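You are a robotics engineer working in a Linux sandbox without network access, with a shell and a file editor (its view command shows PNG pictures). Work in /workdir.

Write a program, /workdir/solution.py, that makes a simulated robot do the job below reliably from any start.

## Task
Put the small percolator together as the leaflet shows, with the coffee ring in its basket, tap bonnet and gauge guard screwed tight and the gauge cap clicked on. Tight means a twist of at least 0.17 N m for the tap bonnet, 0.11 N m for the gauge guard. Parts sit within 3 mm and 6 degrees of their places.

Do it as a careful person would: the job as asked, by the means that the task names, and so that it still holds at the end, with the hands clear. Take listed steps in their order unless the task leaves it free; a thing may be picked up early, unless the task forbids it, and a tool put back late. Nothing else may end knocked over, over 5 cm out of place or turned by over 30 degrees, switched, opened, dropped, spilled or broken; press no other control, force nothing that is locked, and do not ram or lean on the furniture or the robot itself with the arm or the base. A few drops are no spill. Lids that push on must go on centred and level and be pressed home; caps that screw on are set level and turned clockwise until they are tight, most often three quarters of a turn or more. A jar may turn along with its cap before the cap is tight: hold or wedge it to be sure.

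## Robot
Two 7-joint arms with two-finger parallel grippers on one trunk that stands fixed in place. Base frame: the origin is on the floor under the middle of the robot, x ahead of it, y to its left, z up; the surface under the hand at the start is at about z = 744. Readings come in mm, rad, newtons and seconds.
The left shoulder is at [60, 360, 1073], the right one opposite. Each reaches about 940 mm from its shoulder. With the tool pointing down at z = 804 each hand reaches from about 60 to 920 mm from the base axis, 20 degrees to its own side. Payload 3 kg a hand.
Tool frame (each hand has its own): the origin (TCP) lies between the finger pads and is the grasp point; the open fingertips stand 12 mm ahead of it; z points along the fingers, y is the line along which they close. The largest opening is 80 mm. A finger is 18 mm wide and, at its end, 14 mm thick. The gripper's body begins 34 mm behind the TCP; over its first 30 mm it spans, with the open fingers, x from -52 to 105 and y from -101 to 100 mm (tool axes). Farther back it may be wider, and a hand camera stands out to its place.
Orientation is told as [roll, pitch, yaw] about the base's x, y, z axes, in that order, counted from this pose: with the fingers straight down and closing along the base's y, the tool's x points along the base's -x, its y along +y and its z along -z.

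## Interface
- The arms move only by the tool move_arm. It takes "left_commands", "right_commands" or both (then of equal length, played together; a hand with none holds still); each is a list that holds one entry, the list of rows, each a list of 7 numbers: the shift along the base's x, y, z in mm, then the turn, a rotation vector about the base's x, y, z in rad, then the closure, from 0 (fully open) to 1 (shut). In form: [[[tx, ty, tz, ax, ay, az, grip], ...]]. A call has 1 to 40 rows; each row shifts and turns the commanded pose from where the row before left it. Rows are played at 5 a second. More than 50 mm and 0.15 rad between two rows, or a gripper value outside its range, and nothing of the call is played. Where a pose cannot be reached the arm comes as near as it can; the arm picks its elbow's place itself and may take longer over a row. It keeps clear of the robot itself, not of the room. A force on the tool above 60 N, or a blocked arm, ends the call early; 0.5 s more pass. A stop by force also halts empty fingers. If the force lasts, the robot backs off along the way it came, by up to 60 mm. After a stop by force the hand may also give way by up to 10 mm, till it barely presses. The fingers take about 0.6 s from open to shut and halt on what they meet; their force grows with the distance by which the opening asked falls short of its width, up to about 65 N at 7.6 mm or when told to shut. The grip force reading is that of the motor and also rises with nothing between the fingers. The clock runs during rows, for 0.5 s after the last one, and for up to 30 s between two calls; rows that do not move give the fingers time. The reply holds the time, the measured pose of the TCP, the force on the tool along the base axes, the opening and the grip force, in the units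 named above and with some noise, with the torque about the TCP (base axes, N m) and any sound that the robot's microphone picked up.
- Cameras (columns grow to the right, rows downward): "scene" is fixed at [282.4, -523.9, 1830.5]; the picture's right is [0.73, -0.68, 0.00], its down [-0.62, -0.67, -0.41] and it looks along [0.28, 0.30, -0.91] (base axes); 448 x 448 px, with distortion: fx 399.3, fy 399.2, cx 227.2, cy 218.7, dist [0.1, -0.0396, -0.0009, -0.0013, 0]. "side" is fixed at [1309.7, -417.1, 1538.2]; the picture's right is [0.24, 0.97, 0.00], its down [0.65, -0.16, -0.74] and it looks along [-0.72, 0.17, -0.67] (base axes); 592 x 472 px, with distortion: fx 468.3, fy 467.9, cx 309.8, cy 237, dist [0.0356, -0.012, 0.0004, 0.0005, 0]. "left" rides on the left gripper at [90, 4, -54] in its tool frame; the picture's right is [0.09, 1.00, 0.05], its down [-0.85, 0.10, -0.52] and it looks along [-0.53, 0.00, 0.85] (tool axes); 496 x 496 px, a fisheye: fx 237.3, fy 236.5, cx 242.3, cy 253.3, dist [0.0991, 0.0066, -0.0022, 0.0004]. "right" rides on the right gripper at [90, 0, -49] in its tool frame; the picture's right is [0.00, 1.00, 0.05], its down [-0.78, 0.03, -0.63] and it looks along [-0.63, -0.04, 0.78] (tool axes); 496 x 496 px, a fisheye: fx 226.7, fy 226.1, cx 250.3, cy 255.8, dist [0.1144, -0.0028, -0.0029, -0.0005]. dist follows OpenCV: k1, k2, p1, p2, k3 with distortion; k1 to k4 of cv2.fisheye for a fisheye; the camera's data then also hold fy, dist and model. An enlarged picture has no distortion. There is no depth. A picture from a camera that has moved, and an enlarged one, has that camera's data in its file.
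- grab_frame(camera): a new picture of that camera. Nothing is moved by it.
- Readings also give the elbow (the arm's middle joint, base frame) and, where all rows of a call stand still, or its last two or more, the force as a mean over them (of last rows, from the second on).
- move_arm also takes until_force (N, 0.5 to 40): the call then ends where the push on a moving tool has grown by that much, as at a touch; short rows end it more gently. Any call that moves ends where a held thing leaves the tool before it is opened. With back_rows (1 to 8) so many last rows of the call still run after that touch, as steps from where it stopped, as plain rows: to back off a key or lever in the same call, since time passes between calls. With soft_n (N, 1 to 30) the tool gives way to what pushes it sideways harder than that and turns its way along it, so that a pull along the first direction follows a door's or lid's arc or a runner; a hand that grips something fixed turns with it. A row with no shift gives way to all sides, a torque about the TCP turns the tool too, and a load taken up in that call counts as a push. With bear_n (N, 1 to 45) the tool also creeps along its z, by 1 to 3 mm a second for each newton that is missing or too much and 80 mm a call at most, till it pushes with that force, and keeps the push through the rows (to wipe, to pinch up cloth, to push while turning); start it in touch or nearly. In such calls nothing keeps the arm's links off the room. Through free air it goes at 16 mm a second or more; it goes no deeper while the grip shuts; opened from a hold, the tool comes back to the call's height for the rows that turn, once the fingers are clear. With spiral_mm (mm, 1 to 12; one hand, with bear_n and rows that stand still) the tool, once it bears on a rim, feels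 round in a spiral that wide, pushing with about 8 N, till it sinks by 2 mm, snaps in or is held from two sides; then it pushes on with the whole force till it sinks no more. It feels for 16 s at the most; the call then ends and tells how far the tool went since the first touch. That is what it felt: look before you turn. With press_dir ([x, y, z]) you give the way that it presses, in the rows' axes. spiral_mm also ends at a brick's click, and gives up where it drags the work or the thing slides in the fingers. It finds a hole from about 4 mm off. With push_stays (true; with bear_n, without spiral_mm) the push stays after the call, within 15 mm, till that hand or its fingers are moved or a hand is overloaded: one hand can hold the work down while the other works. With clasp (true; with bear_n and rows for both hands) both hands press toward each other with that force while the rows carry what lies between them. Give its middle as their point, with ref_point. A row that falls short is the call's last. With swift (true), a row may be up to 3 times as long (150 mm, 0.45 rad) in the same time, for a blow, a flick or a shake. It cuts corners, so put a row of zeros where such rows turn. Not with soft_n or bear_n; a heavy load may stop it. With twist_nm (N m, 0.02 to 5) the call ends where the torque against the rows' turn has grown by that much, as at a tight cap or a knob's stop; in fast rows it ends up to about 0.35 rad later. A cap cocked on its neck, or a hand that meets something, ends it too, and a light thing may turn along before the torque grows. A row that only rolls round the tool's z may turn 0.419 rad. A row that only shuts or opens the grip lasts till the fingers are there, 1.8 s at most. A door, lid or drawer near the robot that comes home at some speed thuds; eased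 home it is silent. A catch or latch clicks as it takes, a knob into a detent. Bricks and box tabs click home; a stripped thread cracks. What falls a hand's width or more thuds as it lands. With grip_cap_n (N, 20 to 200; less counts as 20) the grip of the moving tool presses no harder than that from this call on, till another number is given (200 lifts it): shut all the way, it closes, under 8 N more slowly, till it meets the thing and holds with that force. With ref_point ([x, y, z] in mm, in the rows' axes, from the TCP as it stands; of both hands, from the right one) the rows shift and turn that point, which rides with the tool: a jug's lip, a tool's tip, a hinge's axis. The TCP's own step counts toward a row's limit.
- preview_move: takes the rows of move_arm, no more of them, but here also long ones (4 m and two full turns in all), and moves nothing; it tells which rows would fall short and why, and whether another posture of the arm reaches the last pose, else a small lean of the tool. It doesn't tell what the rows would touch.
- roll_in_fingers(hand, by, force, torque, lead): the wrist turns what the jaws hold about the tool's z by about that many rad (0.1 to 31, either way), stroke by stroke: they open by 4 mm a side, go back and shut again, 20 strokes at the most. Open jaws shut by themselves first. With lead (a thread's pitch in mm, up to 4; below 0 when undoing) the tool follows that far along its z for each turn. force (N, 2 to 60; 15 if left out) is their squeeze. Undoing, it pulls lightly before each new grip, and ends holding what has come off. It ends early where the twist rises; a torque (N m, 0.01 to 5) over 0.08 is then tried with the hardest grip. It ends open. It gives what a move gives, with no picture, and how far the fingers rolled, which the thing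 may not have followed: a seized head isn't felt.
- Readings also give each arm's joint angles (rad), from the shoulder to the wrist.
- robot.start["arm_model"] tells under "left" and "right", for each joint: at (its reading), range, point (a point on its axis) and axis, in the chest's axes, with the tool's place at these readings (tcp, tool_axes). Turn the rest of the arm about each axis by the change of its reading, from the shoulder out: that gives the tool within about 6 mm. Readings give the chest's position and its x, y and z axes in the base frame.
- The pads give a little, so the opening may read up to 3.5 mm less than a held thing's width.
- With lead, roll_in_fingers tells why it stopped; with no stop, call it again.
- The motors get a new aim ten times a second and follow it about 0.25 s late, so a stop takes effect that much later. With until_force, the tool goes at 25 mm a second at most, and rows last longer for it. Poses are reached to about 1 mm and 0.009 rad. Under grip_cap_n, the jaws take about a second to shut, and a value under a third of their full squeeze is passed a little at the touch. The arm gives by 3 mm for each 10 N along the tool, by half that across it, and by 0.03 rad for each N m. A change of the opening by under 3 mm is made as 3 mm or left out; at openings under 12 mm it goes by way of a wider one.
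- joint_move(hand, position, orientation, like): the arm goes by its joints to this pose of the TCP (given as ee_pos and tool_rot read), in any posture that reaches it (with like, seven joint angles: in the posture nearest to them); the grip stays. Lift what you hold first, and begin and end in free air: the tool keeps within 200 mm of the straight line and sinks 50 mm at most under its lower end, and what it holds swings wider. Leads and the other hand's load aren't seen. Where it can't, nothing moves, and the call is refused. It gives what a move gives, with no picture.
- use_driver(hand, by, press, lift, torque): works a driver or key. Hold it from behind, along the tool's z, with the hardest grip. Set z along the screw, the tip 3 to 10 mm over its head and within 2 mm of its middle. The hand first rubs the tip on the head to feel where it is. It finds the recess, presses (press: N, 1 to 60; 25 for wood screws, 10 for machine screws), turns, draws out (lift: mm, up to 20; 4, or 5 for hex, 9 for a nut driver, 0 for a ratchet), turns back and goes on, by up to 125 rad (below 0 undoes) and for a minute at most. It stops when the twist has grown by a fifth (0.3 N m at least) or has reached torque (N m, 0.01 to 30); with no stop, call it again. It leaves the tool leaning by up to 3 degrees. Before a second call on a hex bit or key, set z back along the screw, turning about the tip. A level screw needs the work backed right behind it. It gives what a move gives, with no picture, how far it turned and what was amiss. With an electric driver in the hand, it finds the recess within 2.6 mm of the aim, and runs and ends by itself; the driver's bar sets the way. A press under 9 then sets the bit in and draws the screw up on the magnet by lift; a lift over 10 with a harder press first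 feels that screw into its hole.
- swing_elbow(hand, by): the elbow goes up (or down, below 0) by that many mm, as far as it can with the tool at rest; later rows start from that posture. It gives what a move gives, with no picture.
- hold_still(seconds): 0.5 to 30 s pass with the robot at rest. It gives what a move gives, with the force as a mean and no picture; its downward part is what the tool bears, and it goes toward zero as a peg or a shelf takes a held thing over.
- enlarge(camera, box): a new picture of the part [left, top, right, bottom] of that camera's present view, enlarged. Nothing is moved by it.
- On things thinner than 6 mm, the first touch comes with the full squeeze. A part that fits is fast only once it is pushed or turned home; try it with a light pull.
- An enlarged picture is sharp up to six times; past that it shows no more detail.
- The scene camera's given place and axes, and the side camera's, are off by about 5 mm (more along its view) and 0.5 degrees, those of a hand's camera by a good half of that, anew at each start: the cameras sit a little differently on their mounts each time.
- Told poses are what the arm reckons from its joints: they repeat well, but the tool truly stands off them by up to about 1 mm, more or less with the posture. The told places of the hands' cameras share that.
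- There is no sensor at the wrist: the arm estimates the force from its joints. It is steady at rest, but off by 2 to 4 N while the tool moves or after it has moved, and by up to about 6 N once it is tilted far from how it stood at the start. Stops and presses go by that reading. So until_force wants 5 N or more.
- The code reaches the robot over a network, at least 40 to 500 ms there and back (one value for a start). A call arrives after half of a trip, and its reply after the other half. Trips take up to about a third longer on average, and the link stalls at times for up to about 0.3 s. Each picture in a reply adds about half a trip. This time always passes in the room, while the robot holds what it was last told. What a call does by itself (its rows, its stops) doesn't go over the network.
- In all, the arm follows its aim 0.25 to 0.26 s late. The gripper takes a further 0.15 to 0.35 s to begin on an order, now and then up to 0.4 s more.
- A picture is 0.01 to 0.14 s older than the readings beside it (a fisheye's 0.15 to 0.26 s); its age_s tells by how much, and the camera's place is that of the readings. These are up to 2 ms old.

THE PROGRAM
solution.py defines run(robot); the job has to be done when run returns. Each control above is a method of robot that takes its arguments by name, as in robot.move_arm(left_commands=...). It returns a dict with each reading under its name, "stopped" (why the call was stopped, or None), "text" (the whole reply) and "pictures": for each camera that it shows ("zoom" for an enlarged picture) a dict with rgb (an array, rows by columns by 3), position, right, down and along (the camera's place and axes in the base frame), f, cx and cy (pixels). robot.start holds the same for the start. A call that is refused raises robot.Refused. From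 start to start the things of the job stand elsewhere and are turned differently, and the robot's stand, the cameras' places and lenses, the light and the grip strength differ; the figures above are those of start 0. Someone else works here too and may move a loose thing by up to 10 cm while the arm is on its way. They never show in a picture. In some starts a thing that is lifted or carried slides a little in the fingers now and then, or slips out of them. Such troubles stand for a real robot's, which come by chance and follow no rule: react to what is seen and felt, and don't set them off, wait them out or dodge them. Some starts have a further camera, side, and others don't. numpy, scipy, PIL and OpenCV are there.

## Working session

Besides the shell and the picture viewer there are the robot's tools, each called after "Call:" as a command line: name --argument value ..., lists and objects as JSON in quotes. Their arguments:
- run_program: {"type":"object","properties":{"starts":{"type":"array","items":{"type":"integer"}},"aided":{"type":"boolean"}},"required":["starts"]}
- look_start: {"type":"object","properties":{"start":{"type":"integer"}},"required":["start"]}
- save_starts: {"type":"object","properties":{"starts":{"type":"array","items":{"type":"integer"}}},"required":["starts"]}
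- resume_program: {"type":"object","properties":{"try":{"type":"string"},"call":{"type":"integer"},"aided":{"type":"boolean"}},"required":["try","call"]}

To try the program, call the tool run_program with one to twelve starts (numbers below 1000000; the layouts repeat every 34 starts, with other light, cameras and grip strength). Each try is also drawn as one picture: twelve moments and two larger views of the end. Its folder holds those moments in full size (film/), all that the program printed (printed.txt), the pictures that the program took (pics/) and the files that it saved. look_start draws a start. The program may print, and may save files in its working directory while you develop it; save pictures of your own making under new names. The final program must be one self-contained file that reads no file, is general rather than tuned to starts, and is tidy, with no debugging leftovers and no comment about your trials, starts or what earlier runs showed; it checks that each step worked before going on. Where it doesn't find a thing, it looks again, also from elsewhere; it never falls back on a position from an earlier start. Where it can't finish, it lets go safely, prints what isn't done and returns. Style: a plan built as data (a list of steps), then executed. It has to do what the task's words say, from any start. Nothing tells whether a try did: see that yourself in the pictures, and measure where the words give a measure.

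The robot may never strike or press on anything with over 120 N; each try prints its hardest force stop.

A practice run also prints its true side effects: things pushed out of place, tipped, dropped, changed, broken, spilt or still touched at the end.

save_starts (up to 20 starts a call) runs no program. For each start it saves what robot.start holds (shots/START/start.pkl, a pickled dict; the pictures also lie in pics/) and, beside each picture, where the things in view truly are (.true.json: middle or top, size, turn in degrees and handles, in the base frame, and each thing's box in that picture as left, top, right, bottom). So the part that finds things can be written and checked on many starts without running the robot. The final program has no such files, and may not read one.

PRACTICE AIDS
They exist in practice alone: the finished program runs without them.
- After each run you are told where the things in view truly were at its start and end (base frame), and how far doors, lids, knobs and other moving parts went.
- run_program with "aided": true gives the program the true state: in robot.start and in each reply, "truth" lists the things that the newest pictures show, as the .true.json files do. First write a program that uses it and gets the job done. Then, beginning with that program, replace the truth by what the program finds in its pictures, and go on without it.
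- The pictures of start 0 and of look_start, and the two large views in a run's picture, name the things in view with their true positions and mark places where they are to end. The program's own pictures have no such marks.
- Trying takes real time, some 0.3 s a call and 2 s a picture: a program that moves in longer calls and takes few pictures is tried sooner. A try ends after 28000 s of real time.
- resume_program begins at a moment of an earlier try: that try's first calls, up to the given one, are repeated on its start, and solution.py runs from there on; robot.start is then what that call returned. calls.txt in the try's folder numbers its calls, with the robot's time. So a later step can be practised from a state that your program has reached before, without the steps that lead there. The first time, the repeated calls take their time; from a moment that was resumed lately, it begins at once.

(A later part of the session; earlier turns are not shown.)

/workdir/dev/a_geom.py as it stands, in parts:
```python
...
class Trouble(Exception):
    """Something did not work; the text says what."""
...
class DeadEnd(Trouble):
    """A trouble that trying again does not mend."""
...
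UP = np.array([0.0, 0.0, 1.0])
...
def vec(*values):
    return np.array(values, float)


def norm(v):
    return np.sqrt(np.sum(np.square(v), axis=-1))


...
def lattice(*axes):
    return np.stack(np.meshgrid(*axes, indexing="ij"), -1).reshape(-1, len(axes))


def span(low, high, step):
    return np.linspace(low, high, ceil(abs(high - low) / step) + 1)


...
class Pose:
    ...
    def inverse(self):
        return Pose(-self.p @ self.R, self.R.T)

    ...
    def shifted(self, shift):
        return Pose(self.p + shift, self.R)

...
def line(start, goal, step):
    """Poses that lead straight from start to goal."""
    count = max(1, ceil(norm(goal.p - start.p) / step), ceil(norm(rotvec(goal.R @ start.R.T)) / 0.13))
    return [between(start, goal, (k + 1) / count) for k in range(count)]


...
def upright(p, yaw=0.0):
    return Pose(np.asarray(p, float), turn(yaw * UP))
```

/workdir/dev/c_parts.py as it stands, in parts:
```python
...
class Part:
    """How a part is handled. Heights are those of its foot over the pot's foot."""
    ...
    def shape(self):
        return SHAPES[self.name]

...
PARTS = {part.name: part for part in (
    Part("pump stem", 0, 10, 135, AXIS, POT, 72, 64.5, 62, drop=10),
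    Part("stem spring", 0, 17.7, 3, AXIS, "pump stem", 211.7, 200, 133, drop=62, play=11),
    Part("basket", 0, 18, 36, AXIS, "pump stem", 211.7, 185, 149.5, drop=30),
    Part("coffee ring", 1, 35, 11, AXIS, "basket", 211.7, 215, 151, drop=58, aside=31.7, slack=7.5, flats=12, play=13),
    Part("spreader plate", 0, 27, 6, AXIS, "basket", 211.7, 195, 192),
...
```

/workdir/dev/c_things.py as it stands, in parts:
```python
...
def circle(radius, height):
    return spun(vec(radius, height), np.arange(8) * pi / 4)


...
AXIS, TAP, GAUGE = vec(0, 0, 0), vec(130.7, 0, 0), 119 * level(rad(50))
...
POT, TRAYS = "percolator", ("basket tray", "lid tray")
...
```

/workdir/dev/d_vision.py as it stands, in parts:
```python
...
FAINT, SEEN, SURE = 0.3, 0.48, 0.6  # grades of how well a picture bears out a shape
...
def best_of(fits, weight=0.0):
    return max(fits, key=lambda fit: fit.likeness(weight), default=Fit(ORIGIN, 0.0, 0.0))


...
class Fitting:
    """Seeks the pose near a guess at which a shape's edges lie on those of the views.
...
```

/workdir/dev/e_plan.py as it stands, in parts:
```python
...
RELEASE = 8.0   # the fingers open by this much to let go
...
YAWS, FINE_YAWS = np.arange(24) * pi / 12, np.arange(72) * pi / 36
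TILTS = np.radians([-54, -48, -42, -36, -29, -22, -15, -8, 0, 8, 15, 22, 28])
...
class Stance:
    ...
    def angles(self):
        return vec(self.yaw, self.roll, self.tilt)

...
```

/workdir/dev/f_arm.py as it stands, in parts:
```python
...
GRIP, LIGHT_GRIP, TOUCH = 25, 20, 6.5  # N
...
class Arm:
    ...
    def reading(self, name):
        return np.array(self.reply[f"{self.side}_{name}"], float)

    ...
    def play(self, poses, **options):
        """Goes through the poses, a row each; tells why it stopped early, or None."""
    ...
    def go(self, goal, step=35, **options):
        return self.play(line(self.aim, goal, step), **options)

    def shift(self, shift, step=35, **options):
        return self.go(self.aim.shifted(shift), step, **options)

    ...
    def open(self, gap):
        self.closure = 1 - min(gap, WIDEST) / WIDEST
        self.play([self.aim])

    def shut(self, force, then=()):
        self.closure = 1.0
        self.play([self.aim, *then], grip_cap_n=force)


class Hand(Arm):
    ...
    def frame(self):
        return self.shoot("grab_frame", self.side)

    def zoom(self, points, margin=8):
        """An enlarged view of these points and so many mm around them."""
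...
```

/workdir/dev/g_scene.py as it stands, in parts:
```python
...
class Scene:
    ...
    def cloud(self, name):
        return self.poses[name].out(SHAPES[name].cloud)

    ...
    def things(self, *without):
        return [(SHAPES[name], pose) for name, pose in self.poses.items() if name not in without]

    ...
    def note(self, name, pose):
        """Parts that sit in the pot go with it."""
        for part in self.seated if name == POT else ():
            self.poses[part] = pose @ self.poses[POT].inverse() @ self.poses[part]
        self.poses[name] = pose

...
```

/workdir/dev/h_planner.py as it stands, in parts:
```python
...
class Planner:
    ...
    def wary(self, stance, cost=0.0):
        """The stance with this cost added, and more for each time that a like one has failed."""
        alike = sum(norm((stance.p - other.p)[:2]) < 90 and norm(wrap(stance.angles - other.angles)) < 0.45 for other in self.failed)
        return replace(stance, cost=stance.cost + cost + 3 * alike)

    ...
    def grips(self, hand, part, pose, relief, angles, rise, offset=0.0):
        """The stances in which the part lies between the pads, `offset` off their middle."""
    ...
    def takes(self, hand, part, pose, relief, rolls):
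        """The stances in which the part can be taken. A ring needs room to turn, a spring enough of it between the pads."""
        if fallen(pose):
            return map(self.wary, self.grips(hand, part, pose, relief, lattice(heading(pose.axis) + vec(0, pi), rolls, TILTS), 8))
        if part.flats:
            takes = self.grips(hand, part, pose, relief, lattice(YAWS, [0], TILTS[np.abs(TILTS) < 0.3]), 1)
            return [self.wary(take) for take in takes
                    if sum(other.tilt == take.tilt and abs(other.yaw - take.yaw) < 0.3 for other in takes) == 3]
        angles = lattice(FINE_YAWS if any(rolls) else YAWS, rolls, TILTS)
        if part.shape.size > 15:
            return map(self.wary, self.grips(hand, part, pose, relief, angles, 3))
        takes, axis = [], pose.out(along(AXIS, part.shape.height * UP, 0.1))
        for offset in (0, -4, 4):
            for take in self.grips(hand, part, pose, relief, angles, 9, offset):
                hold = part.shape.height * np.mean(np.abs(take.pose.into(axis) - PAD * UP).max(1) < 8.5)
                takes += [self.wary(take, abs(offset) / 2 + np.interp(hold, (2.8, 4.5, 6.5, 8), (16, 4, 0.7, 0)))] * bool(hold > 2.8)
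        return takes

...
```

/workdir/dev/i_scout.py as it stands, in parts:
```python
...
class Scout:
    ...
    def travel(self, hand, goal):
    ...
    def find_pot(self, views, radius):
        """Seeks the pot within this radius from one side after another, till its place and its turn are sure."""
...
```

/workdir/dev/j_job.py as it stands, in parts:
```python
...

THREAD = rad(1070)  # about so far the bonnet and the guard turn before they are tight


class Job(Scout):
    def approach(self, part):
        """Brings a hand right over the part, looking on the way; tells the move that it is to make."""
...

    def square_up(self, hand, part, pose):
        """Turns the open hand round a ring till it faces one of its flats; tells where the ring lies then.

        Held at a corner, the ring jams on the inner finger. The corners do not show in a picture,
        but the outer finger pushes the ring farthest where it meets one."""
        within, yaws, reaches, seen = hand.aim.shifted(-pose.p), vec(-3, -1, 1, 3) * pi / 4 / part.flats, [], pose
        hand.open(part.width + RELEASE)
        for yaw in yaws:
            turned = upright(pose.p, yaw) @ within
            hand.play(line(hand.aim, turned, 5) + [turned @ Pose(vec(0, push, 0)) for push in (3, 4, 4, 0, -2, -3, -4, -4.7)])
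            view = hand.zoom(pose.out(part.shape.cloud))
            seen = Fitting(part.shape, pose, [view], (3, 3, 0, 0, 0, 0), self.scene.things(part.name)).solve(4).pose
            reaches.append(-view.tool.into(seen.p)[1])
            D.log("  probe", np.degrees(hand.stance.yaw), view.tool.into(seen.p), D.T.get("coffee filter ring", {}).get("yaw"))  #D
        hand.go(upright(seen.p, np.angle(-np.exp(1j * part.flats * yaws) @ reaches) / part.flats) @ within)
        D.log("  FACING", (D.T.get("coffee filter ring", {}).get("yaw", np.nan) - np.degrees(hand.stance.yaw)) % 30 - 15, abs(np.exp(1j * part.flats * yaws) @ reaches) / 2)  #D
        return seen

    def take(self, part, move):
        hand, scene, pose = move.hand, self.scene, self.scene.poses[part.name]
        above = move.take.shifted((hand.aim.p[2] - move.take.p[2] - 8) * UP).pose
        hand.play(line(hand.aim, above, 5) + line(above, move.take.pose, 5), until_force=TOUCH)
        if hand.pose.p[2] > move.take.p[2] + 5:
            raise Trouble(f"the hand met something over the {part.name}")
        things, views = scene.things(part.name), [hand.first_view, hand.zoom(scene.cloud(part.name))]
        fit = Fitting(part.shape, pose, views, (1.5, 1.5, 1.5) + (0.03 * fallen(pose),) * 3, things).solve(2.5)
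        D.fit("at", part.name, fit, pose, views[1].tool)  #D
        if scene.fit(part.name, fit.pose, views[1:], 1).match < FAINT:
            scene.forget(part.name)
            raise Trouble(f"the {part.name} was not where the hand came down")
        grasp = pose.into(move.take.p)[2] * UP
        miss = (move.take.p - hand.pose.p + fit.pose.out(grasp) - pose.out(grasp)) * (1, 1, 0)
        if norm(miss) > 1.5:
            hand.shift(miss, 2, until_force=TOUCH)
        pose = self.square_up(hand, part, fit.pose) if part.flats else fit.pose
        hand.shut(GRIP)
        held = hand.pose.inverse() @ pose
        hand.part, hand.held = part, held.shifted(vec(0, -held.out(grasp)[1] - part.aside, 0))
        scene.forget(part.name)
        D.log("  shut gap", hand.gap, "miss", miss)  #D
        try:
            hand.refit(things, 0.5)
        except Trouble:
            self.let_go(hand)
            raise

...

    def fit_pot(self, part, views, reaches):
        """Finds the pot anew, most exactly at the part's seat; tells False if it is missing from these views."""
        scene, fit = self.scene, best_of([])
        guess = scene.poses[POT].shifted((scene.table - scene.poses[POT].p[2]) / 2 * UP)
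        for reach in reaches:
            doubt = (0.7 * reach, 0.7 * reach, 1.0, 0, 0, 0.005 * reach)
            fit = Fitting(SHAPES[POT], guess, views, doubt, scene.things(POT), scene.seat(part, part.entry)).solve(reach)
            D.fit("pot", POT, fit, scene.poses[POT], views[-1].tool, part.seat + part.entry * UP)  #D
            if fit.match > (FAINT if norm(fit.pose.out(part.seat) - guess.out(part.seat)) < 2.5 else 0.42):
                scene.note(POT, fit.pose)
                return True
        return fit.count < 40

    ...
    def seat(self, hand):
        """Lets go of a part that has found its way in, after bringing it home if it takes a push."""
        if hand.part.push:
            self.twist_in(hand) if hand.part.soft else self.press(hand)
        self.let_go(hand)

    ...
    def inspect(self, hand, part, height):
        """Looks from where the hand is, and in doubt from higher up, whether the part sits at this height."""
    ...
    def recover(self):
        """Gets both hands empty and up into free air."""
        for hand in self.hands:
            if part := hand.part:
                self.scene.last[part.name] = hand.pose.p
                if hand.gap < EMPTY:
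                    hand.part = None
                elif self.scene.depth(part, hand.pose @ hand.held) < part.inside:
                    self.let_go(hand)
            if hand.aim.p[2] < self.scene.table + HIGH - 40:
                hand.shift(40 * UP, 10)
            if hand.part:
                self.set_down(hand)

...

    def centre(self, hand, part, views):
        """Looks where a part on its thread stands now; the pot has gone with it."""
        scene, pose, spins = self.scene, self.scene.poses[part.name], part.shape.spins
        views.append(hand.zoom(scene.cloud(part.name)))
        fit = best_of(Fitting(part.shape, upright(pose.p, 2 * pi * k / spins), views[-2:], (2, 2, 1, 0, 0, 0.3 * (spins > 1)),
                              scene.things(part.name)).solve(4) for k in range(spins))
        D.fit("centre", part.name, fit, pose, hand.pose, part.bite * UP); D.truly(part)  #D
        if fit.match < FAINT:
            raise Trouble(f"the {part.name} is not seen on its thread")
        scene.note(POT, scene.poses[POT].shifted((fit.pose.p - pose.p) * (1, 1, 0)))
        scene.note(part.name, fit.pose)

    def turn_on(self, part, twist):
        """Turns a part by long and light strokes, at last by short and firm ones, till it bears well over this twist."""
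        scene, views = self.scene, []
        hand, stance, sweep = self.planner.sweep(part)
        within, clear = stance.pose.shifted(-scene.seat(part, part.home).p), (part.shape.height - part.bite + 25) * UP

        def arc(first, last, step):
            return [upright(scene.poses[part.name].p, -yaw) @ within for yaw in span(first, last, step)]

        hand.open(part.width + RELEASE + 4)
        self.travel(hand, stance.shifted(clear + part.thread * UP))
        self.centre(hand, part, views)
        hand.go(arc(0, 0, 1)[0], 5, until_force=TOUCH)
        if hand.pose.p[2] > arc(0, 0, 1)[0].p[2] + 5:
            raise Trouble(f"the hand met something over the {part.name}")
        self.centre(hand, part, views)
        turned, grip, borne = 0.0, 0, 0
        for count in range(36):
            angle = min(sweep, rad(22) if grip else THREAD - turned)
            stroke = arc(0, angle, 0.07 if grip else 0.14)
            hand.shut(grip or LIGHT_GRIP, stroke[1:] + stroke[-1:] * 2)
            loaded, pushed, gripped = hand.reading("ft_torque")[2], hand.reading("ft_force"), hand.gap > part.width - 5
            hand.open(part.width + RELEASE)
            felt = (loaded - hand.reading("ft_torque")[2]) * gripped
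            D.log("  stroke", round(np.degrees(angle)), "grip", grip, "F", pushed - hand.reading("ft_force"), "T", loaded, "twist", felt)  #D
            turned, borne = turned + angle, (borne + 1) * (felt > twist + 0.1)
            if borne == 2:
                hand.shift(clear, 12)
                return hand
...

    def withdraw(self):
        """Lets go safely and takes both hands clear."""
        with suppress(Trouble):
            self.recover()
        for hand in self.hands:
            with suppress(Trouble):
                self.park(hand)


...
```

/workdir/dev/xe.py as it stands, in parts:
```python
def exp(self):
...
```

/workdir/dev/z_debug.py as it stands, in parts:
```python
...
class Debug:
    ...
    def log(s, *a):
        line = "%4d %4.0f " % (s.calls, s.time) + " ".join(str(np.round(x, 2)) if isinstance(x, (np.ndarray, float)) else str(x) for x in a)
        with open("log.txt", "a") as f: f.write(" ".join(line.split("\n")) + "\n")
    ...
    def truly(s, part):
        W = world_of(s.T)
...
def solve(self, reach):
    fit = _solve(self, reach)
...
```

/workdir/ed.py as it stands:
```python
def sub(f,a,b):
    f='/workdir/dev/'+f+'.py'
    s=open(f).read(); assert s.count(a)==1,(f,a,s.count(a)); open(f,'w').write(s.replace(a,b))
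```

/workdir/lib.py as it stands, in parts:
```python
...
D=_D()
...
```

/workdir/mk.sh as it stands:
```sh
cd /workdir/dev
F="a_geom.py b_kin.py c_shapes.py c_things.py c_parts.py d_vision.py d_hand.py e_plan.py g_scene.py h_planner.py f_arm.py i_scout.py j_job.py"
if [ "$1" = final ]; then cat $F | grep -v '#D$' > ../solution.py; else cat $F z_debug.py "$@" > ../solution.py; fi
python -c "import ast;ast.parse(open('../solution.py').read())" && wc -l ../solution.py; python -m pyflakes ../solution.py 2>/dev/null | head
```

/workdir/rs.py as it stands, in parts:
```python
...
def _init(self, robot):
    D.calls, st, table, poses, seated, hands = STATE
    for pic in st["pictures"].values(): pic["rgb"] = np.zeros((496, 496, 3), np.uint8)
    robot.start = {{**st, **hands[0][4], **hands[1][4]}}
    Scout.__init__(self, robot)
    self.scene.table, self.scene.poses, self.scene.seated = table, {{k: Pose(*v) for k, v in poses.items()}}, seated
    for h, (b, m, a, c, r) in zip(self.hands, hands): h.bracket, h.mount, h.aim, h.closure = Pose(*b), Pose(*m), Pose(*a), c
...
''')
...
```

```bash
cd /workdir && for s in 39 49 93 43; do echo $s; grep -h "RES\|foot" runs/034_start$s/log.txt | cut -c11- | sed 's/  */ /g; s/\[ /[/g; s/g[0-9.]*\///g'; done
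```

```text
39
foot 734.17 table 730.0 [495. -335. 743.]
RES 11 -8 0 0 | 11 35.4 t0 [3 -1] | 0 g33.9 slip | -12 35.1 t0 [-1 1] | 4 34.8 t0 [0 0] | 10 35.1 t0 [0 0]
RES 11.5 -15 0 0 | 11 35.1 t1 [-1 -1] | 0 g33.6 slip | -8 30.4 t11 [1 -1] | 3 34.2 t1 [0 0] | 9 35.1 t1 [0 0]
RES 13.5 -15 0 0 | 12 35.4 t1 [0 0] | 0 g34.2 slip | -12 g35.7 slip | 3 34.5 t0 [-1 -1] | 8 35.4 t0 [1 -1]
RES 12 -22 0 0 | 11 34.8 t0 [0 0] | -2 33.3 t0 [0 0] | -7 30.7 t9 [1 0] | 3 33.9 t0 [0 0] | 9 34.8 t0 [-1 1]
RES 14.5 -22 0 0 | 11 35.4 t0 [1 0] | -2 34.2 t0 [0 0] | -14 35.7 t0 [-1 -1] | 4 34.8 t0 [0 -1] | 8 35.4 t0 [0 0]
RES 13 -29 0 0 no room
RES 12 -36 0 0 no room
RES 15 -36 0 0 no room
RES 14 -45 0 0 no room
49
foot 742.24 table 738.0 [663. -207. 751.]
RES 11 -8 0 0 no room
RES 11.5 -15 0 0 | 11 34.7 t0 [3 4] | -1 33.1 t0 [1 0] | -12 34.3 t0 [0 -4] JAM | 6 34.3 t0 [1 2] | 10 34.5 t0 [1 2]
RES 13.5 -15 0 0 no room
RES 12 -22 0 0 | 12 34.5 t0 [1 -4] | -2 32.9 t0 [1 0] | -13 34.5 t0 [-1 0] | 5 33.8 t0 [1 1] | 10 34.5 t0 [1 3]
RES 14.5 -22 0 0 | 12 35.2 t0 [0 -4] JAM | -1 33.4 t0 [0 0] | -14 35.2 t0 [0 -4] JAM | 6 35.0 t0 [1 -4] | 9 35.2 t0 [1 -2]
RES 13 -29 0 0 | 11 34.5 t0 [0 -4] | -2 32.7 t0 [0 0] | -14 34.3 t0 [-3 -5] | 6 34.0 t1 [1 -2] | 10 34.3 t0 [1 -3]
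RES 12 -36 0 0 | 13 33.6 t0 [-1 -6] | -2 32.0 t0 [0 -1] | -12 32.9 t1 [0 -7] | 5 32.9 t0 [0 -5] | 9 33.6 t0 [-1 -4]
RES 15 -36 0 0 | 14 35.2 t0 [0 -4] JAM freed 50 | -1 33.4 t0 [0 1] | -12 34.7 t0 [-2 -4] | 6 34.0 t0 [-2 -3] | 12 35.2 t0 [0 -4] JAM
RES 14 -45 0 0 no room
93
foot 738.23 table 734.0 [614. -483. 747.]
RES 11 -8 0 0 | 11 34.8 t0 [2 -4] | -1 33.6 t0 [1 2] | -13 34.8 t0 [1 -4] JAM | 5 34.5 t0 [2 2] | 11 34.8 t1 [2 -4]
RES 11.5 -15 0 0 | 12 34.5 t1 [0 1] | -2 33.3 t0 [1 1] | -14 33.9 t0 [0 -2] | 4 34.2 t0 [1 1] | 10 34.5 t0 [1 1]
RES 13.5 -15 0 0 | 12 34.8 t0 [1 -4] | -2 33.9 t1 [0 0] | -14 35.1 t0 [1 -4] | 5 34.8 t0 [1 -1] | 10 35.1 t0 [4 -4]
RES 12 -22 0 0 | 13 34.2 t0 [1 1] | -2 32.7 t0 [1 0] | -14 34.2 t0 [0 0] | 5 33.6 t0 [1 1] | 10 34.2 t0 [0 0]
RES 14.5 -22 0 0 | 11 35.1 t0 [4 0] | -2 33.6 t0 [0 0] | -14 35.1 t0 [0 0] | 5 34.5 t0 [1 1] | 9 34.8 t0 [1 1]
RES 13 -29 0 0 | 12 34.5 t1 [0 0] | -2 32.7 t0 [0 0] | -13 33.6 t1 [-2 -5] | 4 33.9 t0 [-1 -1] | 10 34.2 t0 [1 0]
RES 12 -36 0 0 | 13 33.6 t0 [0 0] | 0 g32.4 slip | -12 g33.6 slip | 4 32.7 t0 [0 0] | 10 33.6 t0 [0 0]
RES 15 -36 0 0 | 13 35.4 t0 [-1 0] | -1 33.3 t0 [0 0] | -13 35.1 t1 [-2 1] | 5 33.9 t0 [0 0] | 11 33.0 t4 [0 0]
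RES 14 -45 0 0 | -15 35.1 t0 [-1 1] | 0 33.0 t0 [0 1] | -11 34.8 t0 [-1 1] | 6 33.6 t1 [0 1] | 11 34.8 t0 [-1 1]
43
foot 737.85 table 734.0 [507. -521. 747.]
RES 11 -8 0 0 | 13 34.9 t0 [1 -6] | -1 33.6 t0 [0 0] | -13 33.8 t2 [0 -4] JAM | 5 34.6 t0 [1 1] | 10 34.9 t0 [0 0]
RES 11.5 -15 0 0 | 12 34.6 t0 [0 0] | -2 32.8 t3 [0 0] | -11 33.0 t3 [0 4] | 6 34.4 t0 [0 0] | 10 34.6 t0 [0 0]
RES 13.5 -15 0 0 | 12 35.1 t0 [2 0] | -1 33.2 t6 [1 -1] | -14 35.1 t0 [0 0] | 4 34.4 t0 [0 0] | 9 35.1 t0 [-1 1]
RES 12 -22 0 0 | 12 34.4 t0 [0 0] | -2 33.0 t0 [0 0] | -10 31.5 t6 [-3 -2] | 5 33.6 t0 [0 0] | 10 34.4 t0 [1 -1]
RES 14.5 -22 0 0 | 12 35.1 t0 [2 -4] | 0 33.8 t0 [0 0] | -14 35.1 t0 [0 0] | 4 34.4 t1 [0 0] | 9 35.1 t0 [0 0]
RES 13 -29 0 0 | 11 34.2 t0 [0 0] | -2 32.8 t0 [0 0] | -10 31.5 t7 [0 -1] | 4 33.6 t0 [0 0] | 10 34.2 t0 [0 0]
RES 12 -36 0 0 | 12 33.8 t0 [0 0] | -1 32.1 t0 [0 0] | -9 31.1 t7 [0 0] | 5 33.0 t0 [0 0] | 11 33.6 t0 [0 0]
RES 15 -36 0 0 | 13 35.3 t0 [0 0] | -1 33.4 t0 [0 0] | -14 35.1 t0 [0 0] | 5 34.0 t0 [0 0] | 11 35.1 t0 [0 0]
RES 14 -45 0 0 no room
```

```bash
cd /workdir && cp -r dev dev_old4 && python3 - <<'EOF'
from ed import sub
import re
s=open('dev/j_job.py').read()
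a=s.index('    def square_up'); b=s.index('    def take(')
s=s[:a]+'''    def square_up(self, hand, part, middle):
        """Turns the open hand round a ring till it faces a flat of its wall, where the fingers shut farthest.

        Held at a corner, the ring jams on the inner finger and falls askew."""
        within, yaws, gaps = hand.aim.shifted(-middle), vec(-3, -1, 1, 3) * pi / 4 / part.flats, []
        for yaw in yaws:
            hand.go(upright(middle, yaw) @ within)
            hand.shut(GRIP)
            gaps.append(hand.gap)
            hand.open(part.width + RELEASE + 2)
        hand.go(upright(middle, np.angle(-np.exp(1j * part.flats * yaws) @ gaps) / part.flats) @ within)
        hand.zoom(middle + circle(50, 0)); D.log("  FACING", (D.T.get("coffee filter ring", {}).get("yaw", np.nan) - np.degrees(hand.stance.yaw)) % 30 - 15, gaps)  #D

'''+s[b:]
a=s.index('    def centre(self'); b=s.index('    def withdraw(')
s=s[:a]+'''    def centre(self, hand, part, views):
        """Looks where a part on its thread stands now; the pot has gone with it, and may have turned."""
        scene, pose, spins = self.scene, self.scene.poses[part.name], part.shape.spins
        views.append(hand.zoom(scene.cloud(part.name)))
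        fit = best_of(Fitting(part.shape, upright(pose.p, 2 * pi * k / spins), views[-2:], (2, 2, 1, 0, 0, 0.3 * (spins > 1)),
                              scene.things(part.name)).solve(4) for k in range(spins))
        D.fit("centre", part.name, fit, pose, hand.pose, part.bite * UP); D.truly(part)  #D
        if fit.match < FAINT:
            raise Trouble(f"the {part.name} is not seen on its thread")
        scene.note(POT, scene.poses[POT].shifted((fit.pose.p - pose.p) * (1, 1, 0)))
        if norm((fit.pose.p - pose.p)[:2]) > 1.2 or len(views) == 1 and self.turned[part.name] > THREAD:
            self.fit_pot(part, [hand.frame()], (12,), pinned=True)
        scene.note(part.name, fit.pose)

    def turn_on(self, part, twist):
        """Turns a part by long and light strokes, at last by short and firm ones, till it bears well over this twist."""
        scene, views = self.scene, []
        hand, stance, sweep = self.planner.sweep(part)
        within, clear = scene.seat(part, part.home).inverse() @ stance.pose, (part.shape.height - part.bite + 25) * UP

        def arc(first, last, step):
            foot = Pose(scene.poses[part.name].p, scene.poses[POT].R)
            return [foot @ upright(AXIS, -yaw) @ within for yaw in span(first, last, step)]

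        hand.open(part.width + part.play - 2)
        self.travel(hand, stance.shifted(clear + part.thread * UP))
        self.centre(hand, part, views)
        hand.go(arc(0, 0, 1)[0], 5, until_force=TOUCH)
        if hand.pose.p[2] > arc(0, 0, 1)[0].p[2] + 5:
            raise Trouble(f"the hand met something over the {part.name}")
        self.centre(hand, part, views)
        grip, borne, felt = 28, 0, 0.0
        for count in range(ceil(THREAD / sweep) + 28):
            left = THREAD - self.turned[part.name]
            light = left > rad(15) and felt < 0.12
            angle = min(sweep, left if light else rad(15 if felt < 0.12 else 7))
            stroke = arc(0, angle, 0.14 if light else 0.05)
            hand.shut(LIGHT_GRIP if light else grip, stroke[1:] + stroke[-1:] * 2)
            loaded, pushed, gripped = hand.reading("ft_torque")[2], hand.reading("ft_force"), hand.gap > part.width - 5
            hand.open(part.width + part.play - 2)
            felt = (loaded - hand.reading("ft_torque")[2]) * gripped
            D.log("  stroke", round(np.degrees(angle)), "grip", grip * (not light), "F", pushed - hand.reading("ft_force"), "T", loaded, "twist", felt)  #D
            self.turned[part.name] += angle * gripped
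            borne += felt > twist + 0.1
            if borne == 2:
                hand.shift(clear, 12)
                self.centre(hand, part, [])
                return hand
            grip = min(grip + 6 * (0.1 < felt < twist + 0.13), 50)
            look = count % 3 == 0 or not light or norm((pushed - hand.reading("ft_force"))[:2]) > 3
            if look:
                self.centre(hand, part, views := [])
            back = arc(angle, 0, 0.145)
            hand.play(line(hand.aim, back[0], 5) + back[1:])
            if look and light:
                self.centre(hand, part, views)
                hand.go(arc(0, 0, 1)[0])
        raise DeadEnd(f"the {part.name} did not get tight")

    def screw(self, name, twist):
        """Screws a part tight, and makes sure that it sits at its place then."""
        part, reason = PARTS[name], "it did not screw down"
        for _ in range(3):
            try:
                if self.inspect(self.turn_on(part, twist), part, part.home):
                    return
            except DeadEnd:
                raise
            except Trouble as trouble:
                reason = trouble
                D.log("  TROUBLE", trouble)  #D
                self.recover()
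            self.scene.note(name, self.scene.seat(part, part.home + 1))
            self.find_pot([], 40)
        raise DeadEnd(reason)

'''+s[b:]
open('dev/j_job.py','w').write(s)
sub('j_job','''THREAD = rad(1070)  # about so far the bonnet and the guard turn before they are tight


class Job(Scout):
''','''THREAD = rad(1050)  # so far the bonnet and the guard turn freely


class Job(Scout):
    def __init__(self, robot):
        super().__init__(robot)
        self.turned = dict.fromkeys(PARTS, 0.0)

''')
sub('j_job','''        pose = self.square_up(hand, part, fit.pose) if part.flats else fit.pose
        hand.shut(GRIP)
        held = hand.pose.inverse() @ pose
''','''        if part.flats:
            self.square_up(hand, part, fit.pose.p)
        hand.shut(GRIP)
        held = hand.pose.inverse() @ fit.pose
''')
sub('j_job','''    def fit_pot(self, part, views, reaches):
        """Finds the pot anew, most exactly at the part's seat; tells False if it is missing from these views."""''','''    def fit_pot(self, part, views, reaches, pinned=False):
        """Finds the pot anew, most exactly at the part's seat, or if pinned just how it is turned about that.

        Tells False if it is missing from these views."""''')
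sub('j_job','''            doubt = (0.7 * reach, 0.7 * reach, 1.0, 0, 0, 0.005 * reach)
''','''            doubt = (0.3, 0.3, 0.5, 0, 0, 0.01 * reach) if pinned else (0.7 * reach, 0.7 * reach, 1.0, 0, 0, 0.005 * reach)
''')
sub('j_job','''                self.scene.last[part.name] = hand.pose.p
                if hand.gap''','''                self.scene.last[part.name] = hand.pose.p
                hand.play([hand.aim] * 3)
                if hand.gap''')
sub('c_parts','''Part("coffee ring", 1, 35, 11, AXIS, "basket", 211.7, 215, 151, drop=58,''','''Part("coffee ring", 1, 34.5, 3.6, AXIS, "basket", 211.7, 216, 151, drop=66,''')
sub('h_planner','''            takes = self.grips(hand, part, pose, relief, lattice(YAWS, [0], TILTS[np.abs(TILTS) < 0.3]), 1)
            return [self.wary(take) for take in takes
                    if sum(other.tilt == take.tilt and abs(other.yaw - take.yaw) < 0.3 for other in takes) == 3]''','''            angles = lattice(FINE_YAWS, [0], TILTS[np.abs(TILTS) < rad(40)])
            takes = self.grips(hand, part, pose, relief, angles, 1, -1.8 * np.sign(angles[:, 2:]))
            return [self.wary(take, np.interp(abs(take.tilt), (0.14, 0.26, 0.38), (12, 7, 0))) for take in takes
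                    if sum(other.tilt == take.tilt and abs(other.yaw - take.yaw) < 0.3 for other in takes) == 7]''')
sub('h_planner','''        """The stances in which the part can be taken. A ring needs room to turn, a spring enough of it between the pads."""''','''        """The stances in which the part can be taken.

        A ring needs room to turn and falls straightest from slanting fingers; a spring needs enough of it between the pads."""''')
EOF
sed -i 's/    Scout.__init__(self, robot)/    Scout.__init__(self, robot); self.turned = dict.fromkeys(PARTS, 0.0)/' rs.py
sh mk.sh; cat t7.py; cat lib.py | head -30
```

```text
2085 ../solution.py
from lib import *
from types import SimpleNamespace as NS
for n in map(int,sys.argv[1:]):
    S=load(f'shots/{n}/start.pkl'); W=world(n); z=W[POT].p[2]
    sc=Scene(z); sc.poses=W
    H={h:NS(chain=Chain(S,h),aim=toolpose(S,h),side=h,offset=lambda s:99,bracket=Pose(vec(90,0,-50)),part=None) for h in('left','right')}
    P=Planner(list(H.values()),sc); t0=time.time(); o=[]
    for s in PARTS.values():
        txt=s.name.split()[-1][:4]+' '
        if any(k in s.name for k in os.environ.get('ONLY',' ,a,e,i').split(',')):
          try:
            for k in range(3):
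                m=P.move(s); then=m.put.pose@m.take.pose.inverse()@W[s.name]
                txt+='%s%d%s/%.1f'%(m.hand.side[0]+("~%d~"%np.degrees(m.take.roll) if m.take.roll else ""),round(np.degrees(m.take.tilt)),'>%d'%np.degrees(m.put.tilt) if W[s.name].lean>.3 else '',m.take.cost+m.put.cost)
                if m.direct:
                    if then.p[2]-z-s.rest>3: txt+='/%d'%(then.p[2]-z-s.rest)
                    break
                W[s.name]=then; txt+=' RELAY '
          except Trouble: txt+='NONE'
        W[s.name]=sc.seat(s,s.home); sc.seated.append(s.name)
        if s.thread and 'ONLY' not in os.environ:
            h,st,a=P.sweep(s); txt+=' [%s%d %d]'%(h.side[0],np.degrees(st.tilt),np.degrees(a)+.5)
        o+=[txt] if len(txt)>5 else []
        if s.name==os.environ.get("UPTO"): break
    print(n,*o,'%.0fs'%(time.time()-t0),flush=True)
import pickle,glob,time,sys,json,os
from mont import mont
from tr import truth
for f in os.environ.get('PARTS','a_geom b_kin c_shapes c_things c_parts d_vision d_hand e_plan g_scene h_planner').split():
    exec(compile(open(f'dev/{f}.py').read(),f'dev/{f}.py','exec'))
class _D:
    def __getattr__(s,n): return lambda *a,**k: None
D=_D()
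np.set_printoptions(suppress=True,precision=2,linewidth=200)
def load(f): return pickle.load(open(f,'rb'))
TRUE = {"pump stem": "pump stem", "stem spring": "stem spring", "basket": "coffee basket", "coffee ring": "coffee filter ring",
        "spreader plate": "spreader plate", "lid": "percolator lid", "seat cup": "tap seat cup", "tap spring": "tap spring",
        "bonnet": "tap bonnet", "gauge guard": "gauge guard", "sight tube": "sight tube", "gauge cap": "gauge cap"}
def world_of(T):
    if isinstance(T,list): T={t['name']:t for t in T}
    W = {}
    for n, m in TRUE.items():
        if m in T:
            t = T[m]
            R = turn(rad(t["yaw"]) * UP) @ turn(vec(0, rad(t["tilt"]), 0))
            W[n] = Pose(vec(*t["centre"]) - R[:, 2] * t["size"][2] / 2, R)
    if "small percolator" in T:
        t = T["small percolator"]; a = rad(t["yaw"])
        W["percolator"] = upright((t["centre"][0] - 28.5 * sin(a), t["centre"][1] + 28.5 * cos(a), t["foot_top_z"][0]), a - pi / 2)
    for n in ("basket tray", "lid tray"):
        if n in T:
            W[n] = upright((*T[n]["centre"][:2], T[n]["foot_top_z"][0]), rad(T[n]["yaw"]+90))
    if "percolator leaflet" in T:
        t = T["percolator leaflet"]; a = rad(t["yaw"] + 90)
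        W["leaflet"] = upright(vec(*t["centre"][:2], t["foot_top_z"][0]) - 96 * level(a), a)
```

```bash
cd /workdir && python3 - <<'EOF'
from ed import sub
sub('j_job','''self.scene.seat(part, part.home + 1))''','''self.scene.seat(part, np.interp(self.turned[name], (0, THREAD), (part.rest, part.home))))''')
EOF
sed -i 's/m=P.move(s); then=/m=P.move(s)\n                if not m: raise Trouble\n                then=/' t7.py
export OMP_NUM_THREADS=1 OPENBLAS_NUM_THREADS=1
(ONLY=coffee UPTO="coffee ring" python3 t7.py $(seq 0 16) > /tmp/a.txt &  ONLY=coffee UPTO="coffee ring" python3 t7.py $(seq 17 33) > /tmp/b.txt; wait); cat /tmp/a.txt /tmp/b.txt | tr '\n' ';'
```

```text
0 ring r-22/7.6/56 1s;1 ring r-22/6.4/56 1s;2 ring r22/6.9/56 1s;3 ring r-22/6.1/56 1s;4 ring r22/6.0/56 1s;5 ring r-22/6.4/56 1s;6 ring l22/9.5/56 1s;7 ring r-29/9.2/58 0s;8 ring r-22/6.1/56 1s;9 ring r22/6.5/56 1s;10 ring r-22/6.4/56 1s;11 ring r-22/6.5/56 1s;12 ring r22/6.2/56 1s;13 ring r-22/6.6/56 0s;14 ring r-22/7.4/57 1s;15 ring r-22/6.6/56 1s;16 ring r-22/6.7/56 1s;17 ring r22/6.0/56 1s;18 ring r-22/6.1/56 1s;19 ring r22/6.1/57 1s;20 ring r22/6.1/56 1s;21 ring r-22/6.5/56 1s;22 ring r22/6.0/56 1s;23 ring r-22/7.2/56 1s;24 ring r-22/6.7/56 1s;25 ring r-22/6.4/56 1s;26 ring r-22/6.5/56 1s;27 ring r22/6.1/56 1s;28 ring r-22/6.3/56 1s;29 ring r22/6.1/56 0s;30 ring r-22/6.4/56 1s;31 ring r22/6.1/56 1s;32 ring r-22/8.2/56 1s;33 ring r22/6.0/56 1s;
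```

```bash
cd /workdir && sh mk.sh
```

```text
2085 ../solution.py
```

Call:
run_program --starts '[93,39,43,25,10,11,15,17]' --aided true

```text
start 93: the program ran to its end; ended at 1202 s after 805 calls; force stops 0; side effects: none; picture: runs/035_start93/film.png
truly, at the start (base frame, mm): pump stem middle [796.0, -68.0, 813.0], turned -119.0 degrees; stem spring middle [869.0, -115.0, 742.0], turned 65.0 degrees; coffee basket middle [792.0, 82.0, 763.0], turned -81.0 degrees; coffee filter ring middle [614.0, -483.0, 747.0], turned 47.0 degrees; spreader plate middle [659.0, 12.0, 746.0], turned -71.0 degrees; percolator lid middle [715.0, -626.0, 762.0], turned 39.0 degrees; tap seat cup middle [706.0, 146.0, 757.0], turned -104.0 degrees; tap spring middle [680.0, 164.0, 745.0], turned -22.0 degrees; sight tube middle [700.0, -501.0, 802.0], turned -66.0 degrees; tap bonnet middle [651.0, 116.0, 766.0], turned 148.0 degrees; gauge guard middle [779.0, -487.0, 801.0], turned 165.0 degrees; gauge cap middle [545.0, -611.0, 750.0], turned -15.0 degrees; basket tray middle [730.0, 37.0, 740.0], turned -104.0 degrees; small percolator middle [753.0, -291.0, 847.0], turned -37.0 degrees
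truly, at the end (base frame, mm): pump stem middle [766.0, -274.0, 871.0], turned -118.0 degrees; stem spring middle [765.0, -275.0, 875.0], turned 73.0 degrees; coffee basket middle [766.0, -274.0, 907.0], turned 10.0 degrees; coffee filter ring middle [765.0, -273.0, 895.0], turned -16.0 degrees; spreader plate middle [766.0, -273.0, 934.0], turned -67.0 degrees; percolator lid middle [765.0, -275.0, 975.0], turned 39.0 degrees; tap seat cup middle [689.0, -378.0, 827.0], turned -98.0 degrees; tap spring middle [689.0, -378.0, 831.0], turned 8.0 degrees; sight tube middle [793.0, -389.0, 888.0], turned -65.0 degrees; tap bonnet middle [688.0, -378.0, 851.0], turned 138.0 degrees; gauge guard middle [793.0, -390.0, 879.0], turned -118.0 degrees; gauge cap middle [793.0, -390.0, 945.0], turned -45.0 degrees
Stopped: it did not sit right. Not done: fit gauge cap

start 39: the program ran to its end; ended at 929 s after 637 calls; force stops 0; side effects: none; picture: runs/035_start39/film.png
truly, at the start (base frame, mm): pump stem middle [678.0, 51.0, 809.0], turned 94.0 degrees; stem spring middle [503.0, 267.0, 742.0], turned -36.0 degrees; coffee basket middle [689.0, 202.0, 759.0], turned -142.0 degrees; coffee filter ring middle [495.0, -335.0, 743.0], turned 62.0 degrees; spreader plate middle [576.0, 109.0, 742.0], turned 118.0 degrees; percolator lid middle [550.0, -474.0, 758.0], turned -40.0 degrees; tap seat cup middle [576.0, 318.0, 750.0], turned -140.0 degrees; sight tube middle [614.0, -359.0, 798.0], turned 1.0 degrees; tap bonnet middle [529.0, 240.0, 762.0], turned 129.0 degrees; gauge guard middle [677.0, -369.0, 797.0], turned 144.0 degrees; gauge cap middle [415.0, -443.0, 746.0], turned 103.0 degrees; small percolator middle [597.0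, -102.0, 843.0], turned -135.0 degrees; lid tray middle [546.0, -421.0, 742.0], turned -113.0 degrees; basket tray middle [628.0, 153.0, 736.0], turned -91.0 degrees
truly, at the end (base frame, mm): pump stem middle [614.0, -123.0, 867.0], turned 96.0 degrees; stem spring middle [614.0, -123.0, 871.0], turned -32.0 degrees; coffee basket middle [614.0, -122.0, 904.0], turned -139.0 degrees; coffee filter ring middle [614.0, -123.0, 891.0], turned 19.0 degrees; spreader plate middle [614.0, -122.0, 930.0], turned 122.0 degrees; percolator lid middle [613.0, -123.0, 971.0], turned -36.0 degrees; tap seat cup middle [515.0, -38.0, 824.0], turned -155.0 degrees; sight tube middle [498.0, -142.0, 884.0], turned 0.0 degrees; tap bonnet middle [515.0, -38.0, 847.0], turned 133.0 degrees; gauge guard middle [497.0, -142.0, 875.0], turned 146.0 degrees; gauge cap middle [497.0, -142.0, 942.0], turned 102.0 degrees

start 43: the program ran to its end; ended at 1027 s after 593 calls; force stops 0; side effects: none; picture: runs/035_start43/film.png
truly, at the start (base frame, mm): pump stem middle [731.0, -142.0, 813.0], turned -84.0 degrees; stem spring middle [673.0, -162.0, 746.0], turned -134.0 degrees; coffee basket middle [698.0, -7.0, 762.0], turned 90.0 degrees; coffee filter ring middle [507.0, -521.0, 747.0], turned -29.0 degrees; spreader plate middle [590.0, -106.0, 746.0], turned 1.0 degrees; percolator lid middle [563.0, -682.0, 761.0], turned 36.0 degrees; tap seat cup middle [714.0, -93.0, 757.0], turned 5.0 degrees; tap spring middle [745.0, -106.0, 745.0], turned 47.0 degrees; sight tube middle [605.0, -552.0, 801.0], turned -123.0 degrees; tap bonnet middle [568.0, 66.0, 754.0], turned 86.0 degrees; gauge guard middle [656.0, -565.0, 800.0], turned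 162.0 degrees; gauge cap middle [410.0, -647.0, 750.0], turned 82.0 degrees; basket tray middle [652.0, -47.0, 740.0], turned -97.0 degrees; small percolator middle [692.0, -357.0, 846.0], turned -73.0 degrees
truly, at the end (base frame, mm): pump stem middle [714.0, -354.0, 870.0], turned -88.0 degrees; stem spring middle [713.0, -354.0, 874.0], turned -131.0 degrees; coffee basket middle [714.0, -354.0, 907.0], turned 87.0 degrees; coffee filter ring middle [715.0, -355.0, 894.0], turned -16.0 degrees; spreader plate middle [714.0, -354.0, 933.0], turned -2.0 degrees; percolator lid middle [714.0, -355.0, 974.0], turned 33.0 degrees; tap seat cup middle [589.0, -387.0, 827.0], turned 12.0 degrees; tap spring middle [589.0, -387.0, 831.0], turned 15.0 degrees; sight tube middle [662.0, -462.0, 887.0], turned -123.0 degrees; tap bonnet middle [588.0, -387.0, 851.0], turned -137.0 degrees; gauge guard middle [663.0, -462.0, 878.0], turned -169.0 degrees; gauge cap middle [663.0, -462.0, 945.0], turned 80.0 degrees; lid tray middle [546.0, -608.0, 746.0], turned -120.0 degrees

start 25: the program ran to its end; ended at 1136 s after 616 calls; force stops 0; side effects: none; picture: runs/035_start25/film.png
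truly, at the start (base frame, mm): pump stem middle [796.0, -68.0, 813.0], turned -119.0 degrees; stem spring middle [869.0, -115.0, 742.0], turned 65.0 degrees; coffee basket middle [792.0, 82.0, 763.0], turned -81.0 degrees; coffee filter ring middle [614.0, -483.0, 747.0], turned 47.0 degrees; spreader plate middle [659.0, 12.0, 746.0], turned -71.0 degrees; percolator lid middle [715.0, -626.0, 762.0], turned 39.0 degrees; tap seat cup middle [706.0, 146.0, 757.0], turned -104.0 degrees; tap spring middle [680.0, 164.0, 745.0], turned -22.0 degrees; sight tube middle [700.0, -501.0, 802.0], turned -66.0 degrees; tap bonnet middle [651.0, 116.0, 766.0], turned 148.0 degrees; gauge guard middle [779.0, -487.0, 801.0], turned 165.0 degrees; gauge cap middle [545.0, -611.0, 750.0], turned -15.0 degrees; small percolator middle [753.0, -291.0, 847.0], turned -37.0 degrees; lid tray middle [667.0, -574.0, 746.0], turned -97.0 degrees
truly, at the end (base frame, mm): pump stem middle [763.0, -277.0, 871.0], turned -125.0 degrees; stem spring middle [763.0, -277.0, 875.0], turned 56.0 degrees; coffee basket middle [762.0, -276.0, 908.0], turned 2.0 degrees; coffee filter ring middle [762.0, -277.0, 895.0], turned -6.0 degrees; spreader plate middle [763.0, -276.0, 934.0], turned -77.0 degrees; percolator lid middle [762.0, -276.0, 975.0], turned 34.0 degrees; tap seat cup middle [673.0, -371.0, 827.0], turned -105.0 degrees; tap spring middle [674.0, -371.0, 831.0], turned -11.0 degrees; sight tube middle [776.0, -395.0, 888.0], turned -64.0 degrees; tap bonnet middle [673.0, -371.0, 851.0], turned 178.0 degrees; gauge guard middle [775.0, -395.0, 879.0], turned -134.0 degrees; gauge cap middle [775.0, -395.0, 945.0], turned 60.0 degrees

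start 10: the program ran to its end; ended at 1271 s after 667 calls; force stops 0; side effects: none; picture: runs/035_start10/film.png
truly, at the start (base frame, mm): pump stem middle [744.0, 17.0, 827.0], turned -106.0 degrees; stem spring middle [584.0, 214.0, 760.0], turned -16.0 degrees; coffee basket middle [768.0, 152.0, 776.0], turned -159.0 degrees; coffee filter ring middle [571.0, -365.0, 761.0], turned -153.0 degrees; spreader plate middle [613.0, 82.0, 760.0], turned -17.0 degrees; percolator lid middle [623.0, -530.0, 775.0], turned 41.0 degrees; tap seat cup middle [493.0, 192.0, 767.0], turned 26.0 degrees; tap spring middle [696.0, 40.0, 759.0], turned 113.0 degrees; sight tube middle [651.0, -366.0, 815.0], turned 47.0 degrees; tap bonnet middle [662.0, 182.0, 768.0], turned -30.0 degrees; gauge guard middle [736.0, -409.0, 814.0], turned -32.0 degrees; gauge cap middle [502.0, -475.0, 764.0], turned 142.0 degrees; small percolator middle [703.0, -178.0, 860.0], turned -99.0 degrees; basket tray middle [686.0, 126.0, 754.0], turned -108.0 degrees; lid tray middle [606.0, -465.0, 760.0], turned -112.0 degrees
truly, at the end (base frame, mm): pump stem middle [727.0, -183.0, 885.0], turned -110.0 degrees; stem spring middle [727.0, -183.0, 889.0], turned -11.0 degrees; coffee basket middle [727.0, -182.0, 921.0], turned -125.0 degrees; coffee filter ring middle [727.0, -184.0, 909.0], turned 152.0 degrees; spreader plate middle [727.0, -183.0, 948.0], turned -50.0 degrees; percolator lid middle [725.0, -182.0, 989.0], turned 41.0 degrees; tap seat cup middle [598.0, -162.0, 841.0], turned 50.0 degrees; tap spring middle [598.0, -162.0, 845.0], turned 114.0 degrees; sight tube middle [635.0, -260.0, 901.0], turned 61.0 degrees; tap bonnet middle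 [598.0, -162.0, 865.0], turned 150.0 degrees; gauge guard middle [636.0, -260.0, 893.0], turned -24.0 degrees; gauge cap middle [636.0, -260.0, 959.0], turned 179.0 degrees

start 11: the program ran to its end; ended at 1155 s after 672 calls; force stops 0; side effects: none; picture: runs/035_start11/film.png
truly, at the start (base frame, mm): pump stem middle [785.0, -86.0, 821.0], turned -3.0 degrees; stem spring middle [732.0, -104.0, 754.0], turned 165.0 degrees; coffee basket middle [759.0, 70.0, 771.0], turned 19.0 degrees; coffee filter ring middle [544.0, -497.0, 755.0], turned -165.0 degrees; spreader plate middle [634.0, -24.0, 754.0], turned 173.0 degrees; percolator lid middle [636.0, -641.0, 770.0], turned 3.0 degrees; tap seat cup middle [728.0, -21.0, 765.0], turned 26.0 degrees; tap spring middle [662.0, 82.0, 753.0], turned 41.0 degrees; sight tube middle [641.0, -518.0, 810.0], turned -91.0 degrees; tap bonnet middle [608.0, 77.0, 774.0], turned -102.0 degrees; gauge guard middle [715.0, -498.0, 809.0], turned -2.0 degrees; gauge cap middle [507.0, -620.0, 758.0], turned -45.0 degrees; basket tray middle [707.0, 9.0, 748.0], turned -97.0 degrees; small percolator middle [647.0, -251.0, 855.0], turned -124.0 degrees; lid tray middle [605.0, -587.0, 754.0], turned -96.0 degrees
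truly, at the end (base frame, mm): pump stem middle [661.0, -269.0, 879.0], turned -5.0 degrees; stem spring middle [661.0, -269.0, 883.0], turned 165.0 degrees; coffee basket middle [661.0, -269.0, 915.0], turned 18.0 degrees; coffee filter ring middle [663.0, -269.0, 903.0], turned 104.0 degrees; spreader plate middle [661.0, -269.0, 942.0], turned 172.0 degrees; percolator lid middle [661.0, -268.0, 983.0], turned 1.0 degrees; tap seat cup middle [554.0, -195.0, 835.0], turned 30.0 degrees; tap spring middle [554.0, -195.0, 839.0], turned 144.0 degrees; sight tube middle [547.0, -300.0, 896.0], turned -91.0 degrees; tap bonnet middle [554.0, -195.0, 859.0], turned -103.0 degrees; gauge guard middle [547.0, -300.0, 887.0], turned -1.0 degrees; gauge cap middle [547.0, -300.0, 953.0], turned -45.0 degrees; lid tray middle [605.0, -587.0, 754.0], turned -96.0 degrees

start 15: the program ran to its end; ended at 865 s after 552 calls; force stops 0; side effects: none; picture: runs/035_start15/film.png
truly, at the start (base frame, mm): pump stem middle [752.0, 236.0, 817.0], turned 165.0 degrees; stem spring middle [683.0, 225.0, 750.0], turned -146.0 degrees; coffee basket middle [732.0, 366.0, 767.0], turned 178.0 degrees; coffee filter ring middle [663.0, -206.0, 751.0], turned 148.0 degrees; spreader plate middle [600.0, 267.0, 750.0], turned 76.0 degrees; percolator lid middle [768.0, -322.0, 766.0], turned 48.0 degrees; tap seat cup middle [634.0, 409.0, 761.0], turned 164.0 degrees; tap spring middle [604.0, 395.0, 749.0], turned -158.0 degrees; sight tube middle [759.0, -166.0, 806.0], turned 27.0 degrees; tap bonnet middle [549.0, 403.0, 760.0], turned -50.0 degrees; gauge guard middle [829.0, -159.0, 805.0], turned -38.0 degrees; gauge cap middle [622.0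, -292.0, 754.0], turned -16.0 degrees; basket tray middle [664.0, 323.0, 744.0], turned -91.0 degrees; small percolator middle [760.0, 22.0, 851.0], turned -76.0 degrees; lid tray middle [739.0, -269.0, 750.0], turned -84.0 degrees
truly, at the end (base frame, mm): pump stem middle [787.0, 26.0, 875.0], turned 164.0 degrees; stem spring middle [787.0, 26.0, 879.0], turned 139.0 degrees; coffee basket middle [786.0, 27.0, 912.0], turned -176.0 degrees; coffee filter ring middle [786.0, 26.0, 899.0], turned 134.0 degrees; spreader plate middle [786.0, 26.0, 938.0], turned 76.0 degrees; percolator lid middle [786.0, 27.0, 979.0], turned 48.0 degrees; tap seat cup middle [661.0, -4.0, 831.0], turned 175.0 degrees; tap spring middle [660.0, -5.0, 835.0], turned -104.0 degrees; sight tube middle [734.0, -79.0, 892.0], turned 27.0 degrees; tap bonnet middle [660.0, -4.0, 855.0], turned -121.0 degrees; gauge guard middle [734.0, -80.0, 883.0], turned -35.0 degrees; gauge cap middle [734.0, -80.0, 949.0], turned 14.0 degrees

start 17: the program ran to its end; ended at 899 s after 553 calls; force stops 0; side effects: none; picture: runs/035_start17/film.png
truly, at the start (base frame, mm): pump stem middle [738.0, 148.0, 820.0], turned 48.0 degrees; stem spring middle [667.0, 106.0, 753.0], turned 72.0 degrees; coffee basket middle [661.0, 231.0, 769.0], turned -77.0 degrees; coffee filter ring middle [632.0, -411.0, 754.0], turned 44.0 degrees; spreader plate middle [559.0, 126.0, 753.0], turned -115.0 degrees; percolator lid middle [764.0, -483.0, 768.0], turned 125.0 degrees; tap seat cup middle [551.0, 302.0, 764.0], turned -116.0 degrees; tap spring middle [519.0, 310.0, 752.0], turned 135.0 degrees; sight tube middle [717.0, -376.0, 808.0], turned 138.0 degrees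; tap bonnet middle [553.0, 231.0, 761.0], turned -2.0 degrees; gauge guard middle [793.0, -332.0, 807.0], turned -152.0 degrees; gauge cap middle [598.0, -530.0, 757.0], turned -106.0 degrees; basket tray middle [619.0, 186.0, 747.0], turned -88.0 degrees; small percolator middle [713.0, -179.0, 853.0], turned -95.0 degrees
truly, at the end (base frame, mm): pump stem middle [738.0, -182.0, 878.0], turned 47.0 degrees; stem spring middle [738.0, -181.0, 882.0], turned 74.0 degrees; coffee basket middle [739.0, -182.0, 914.0], turned -83.0 degrees; coffee filter ring middle [740.0, -181.0, 902.0], turned 44.0 degrees; spreader plate middle [738.0, -182.0, 941.0], turned -116.0 degrees; percolator lid middle [738.0, -181.0, 981.0], turned 123.0 degrees; tap seat cup middle [609.0, -169.0, 834.0], turned -88.0 degrees; tap spring middle [610.0, -169.0, 838.0], turned -165.0 degrees; sight tube middle [652.0, -264.0, 894.0], turned 138.0 degrees; tap bonnet middle [609.0, -168.0, 858.0], turned 150.0 degrees; gauge guard middle [653.0, -264.0, 885.0], turned -174.0 degrees; gauge cap middle [653.0, -264.0, 952.0], turned -106.0 degrees
```

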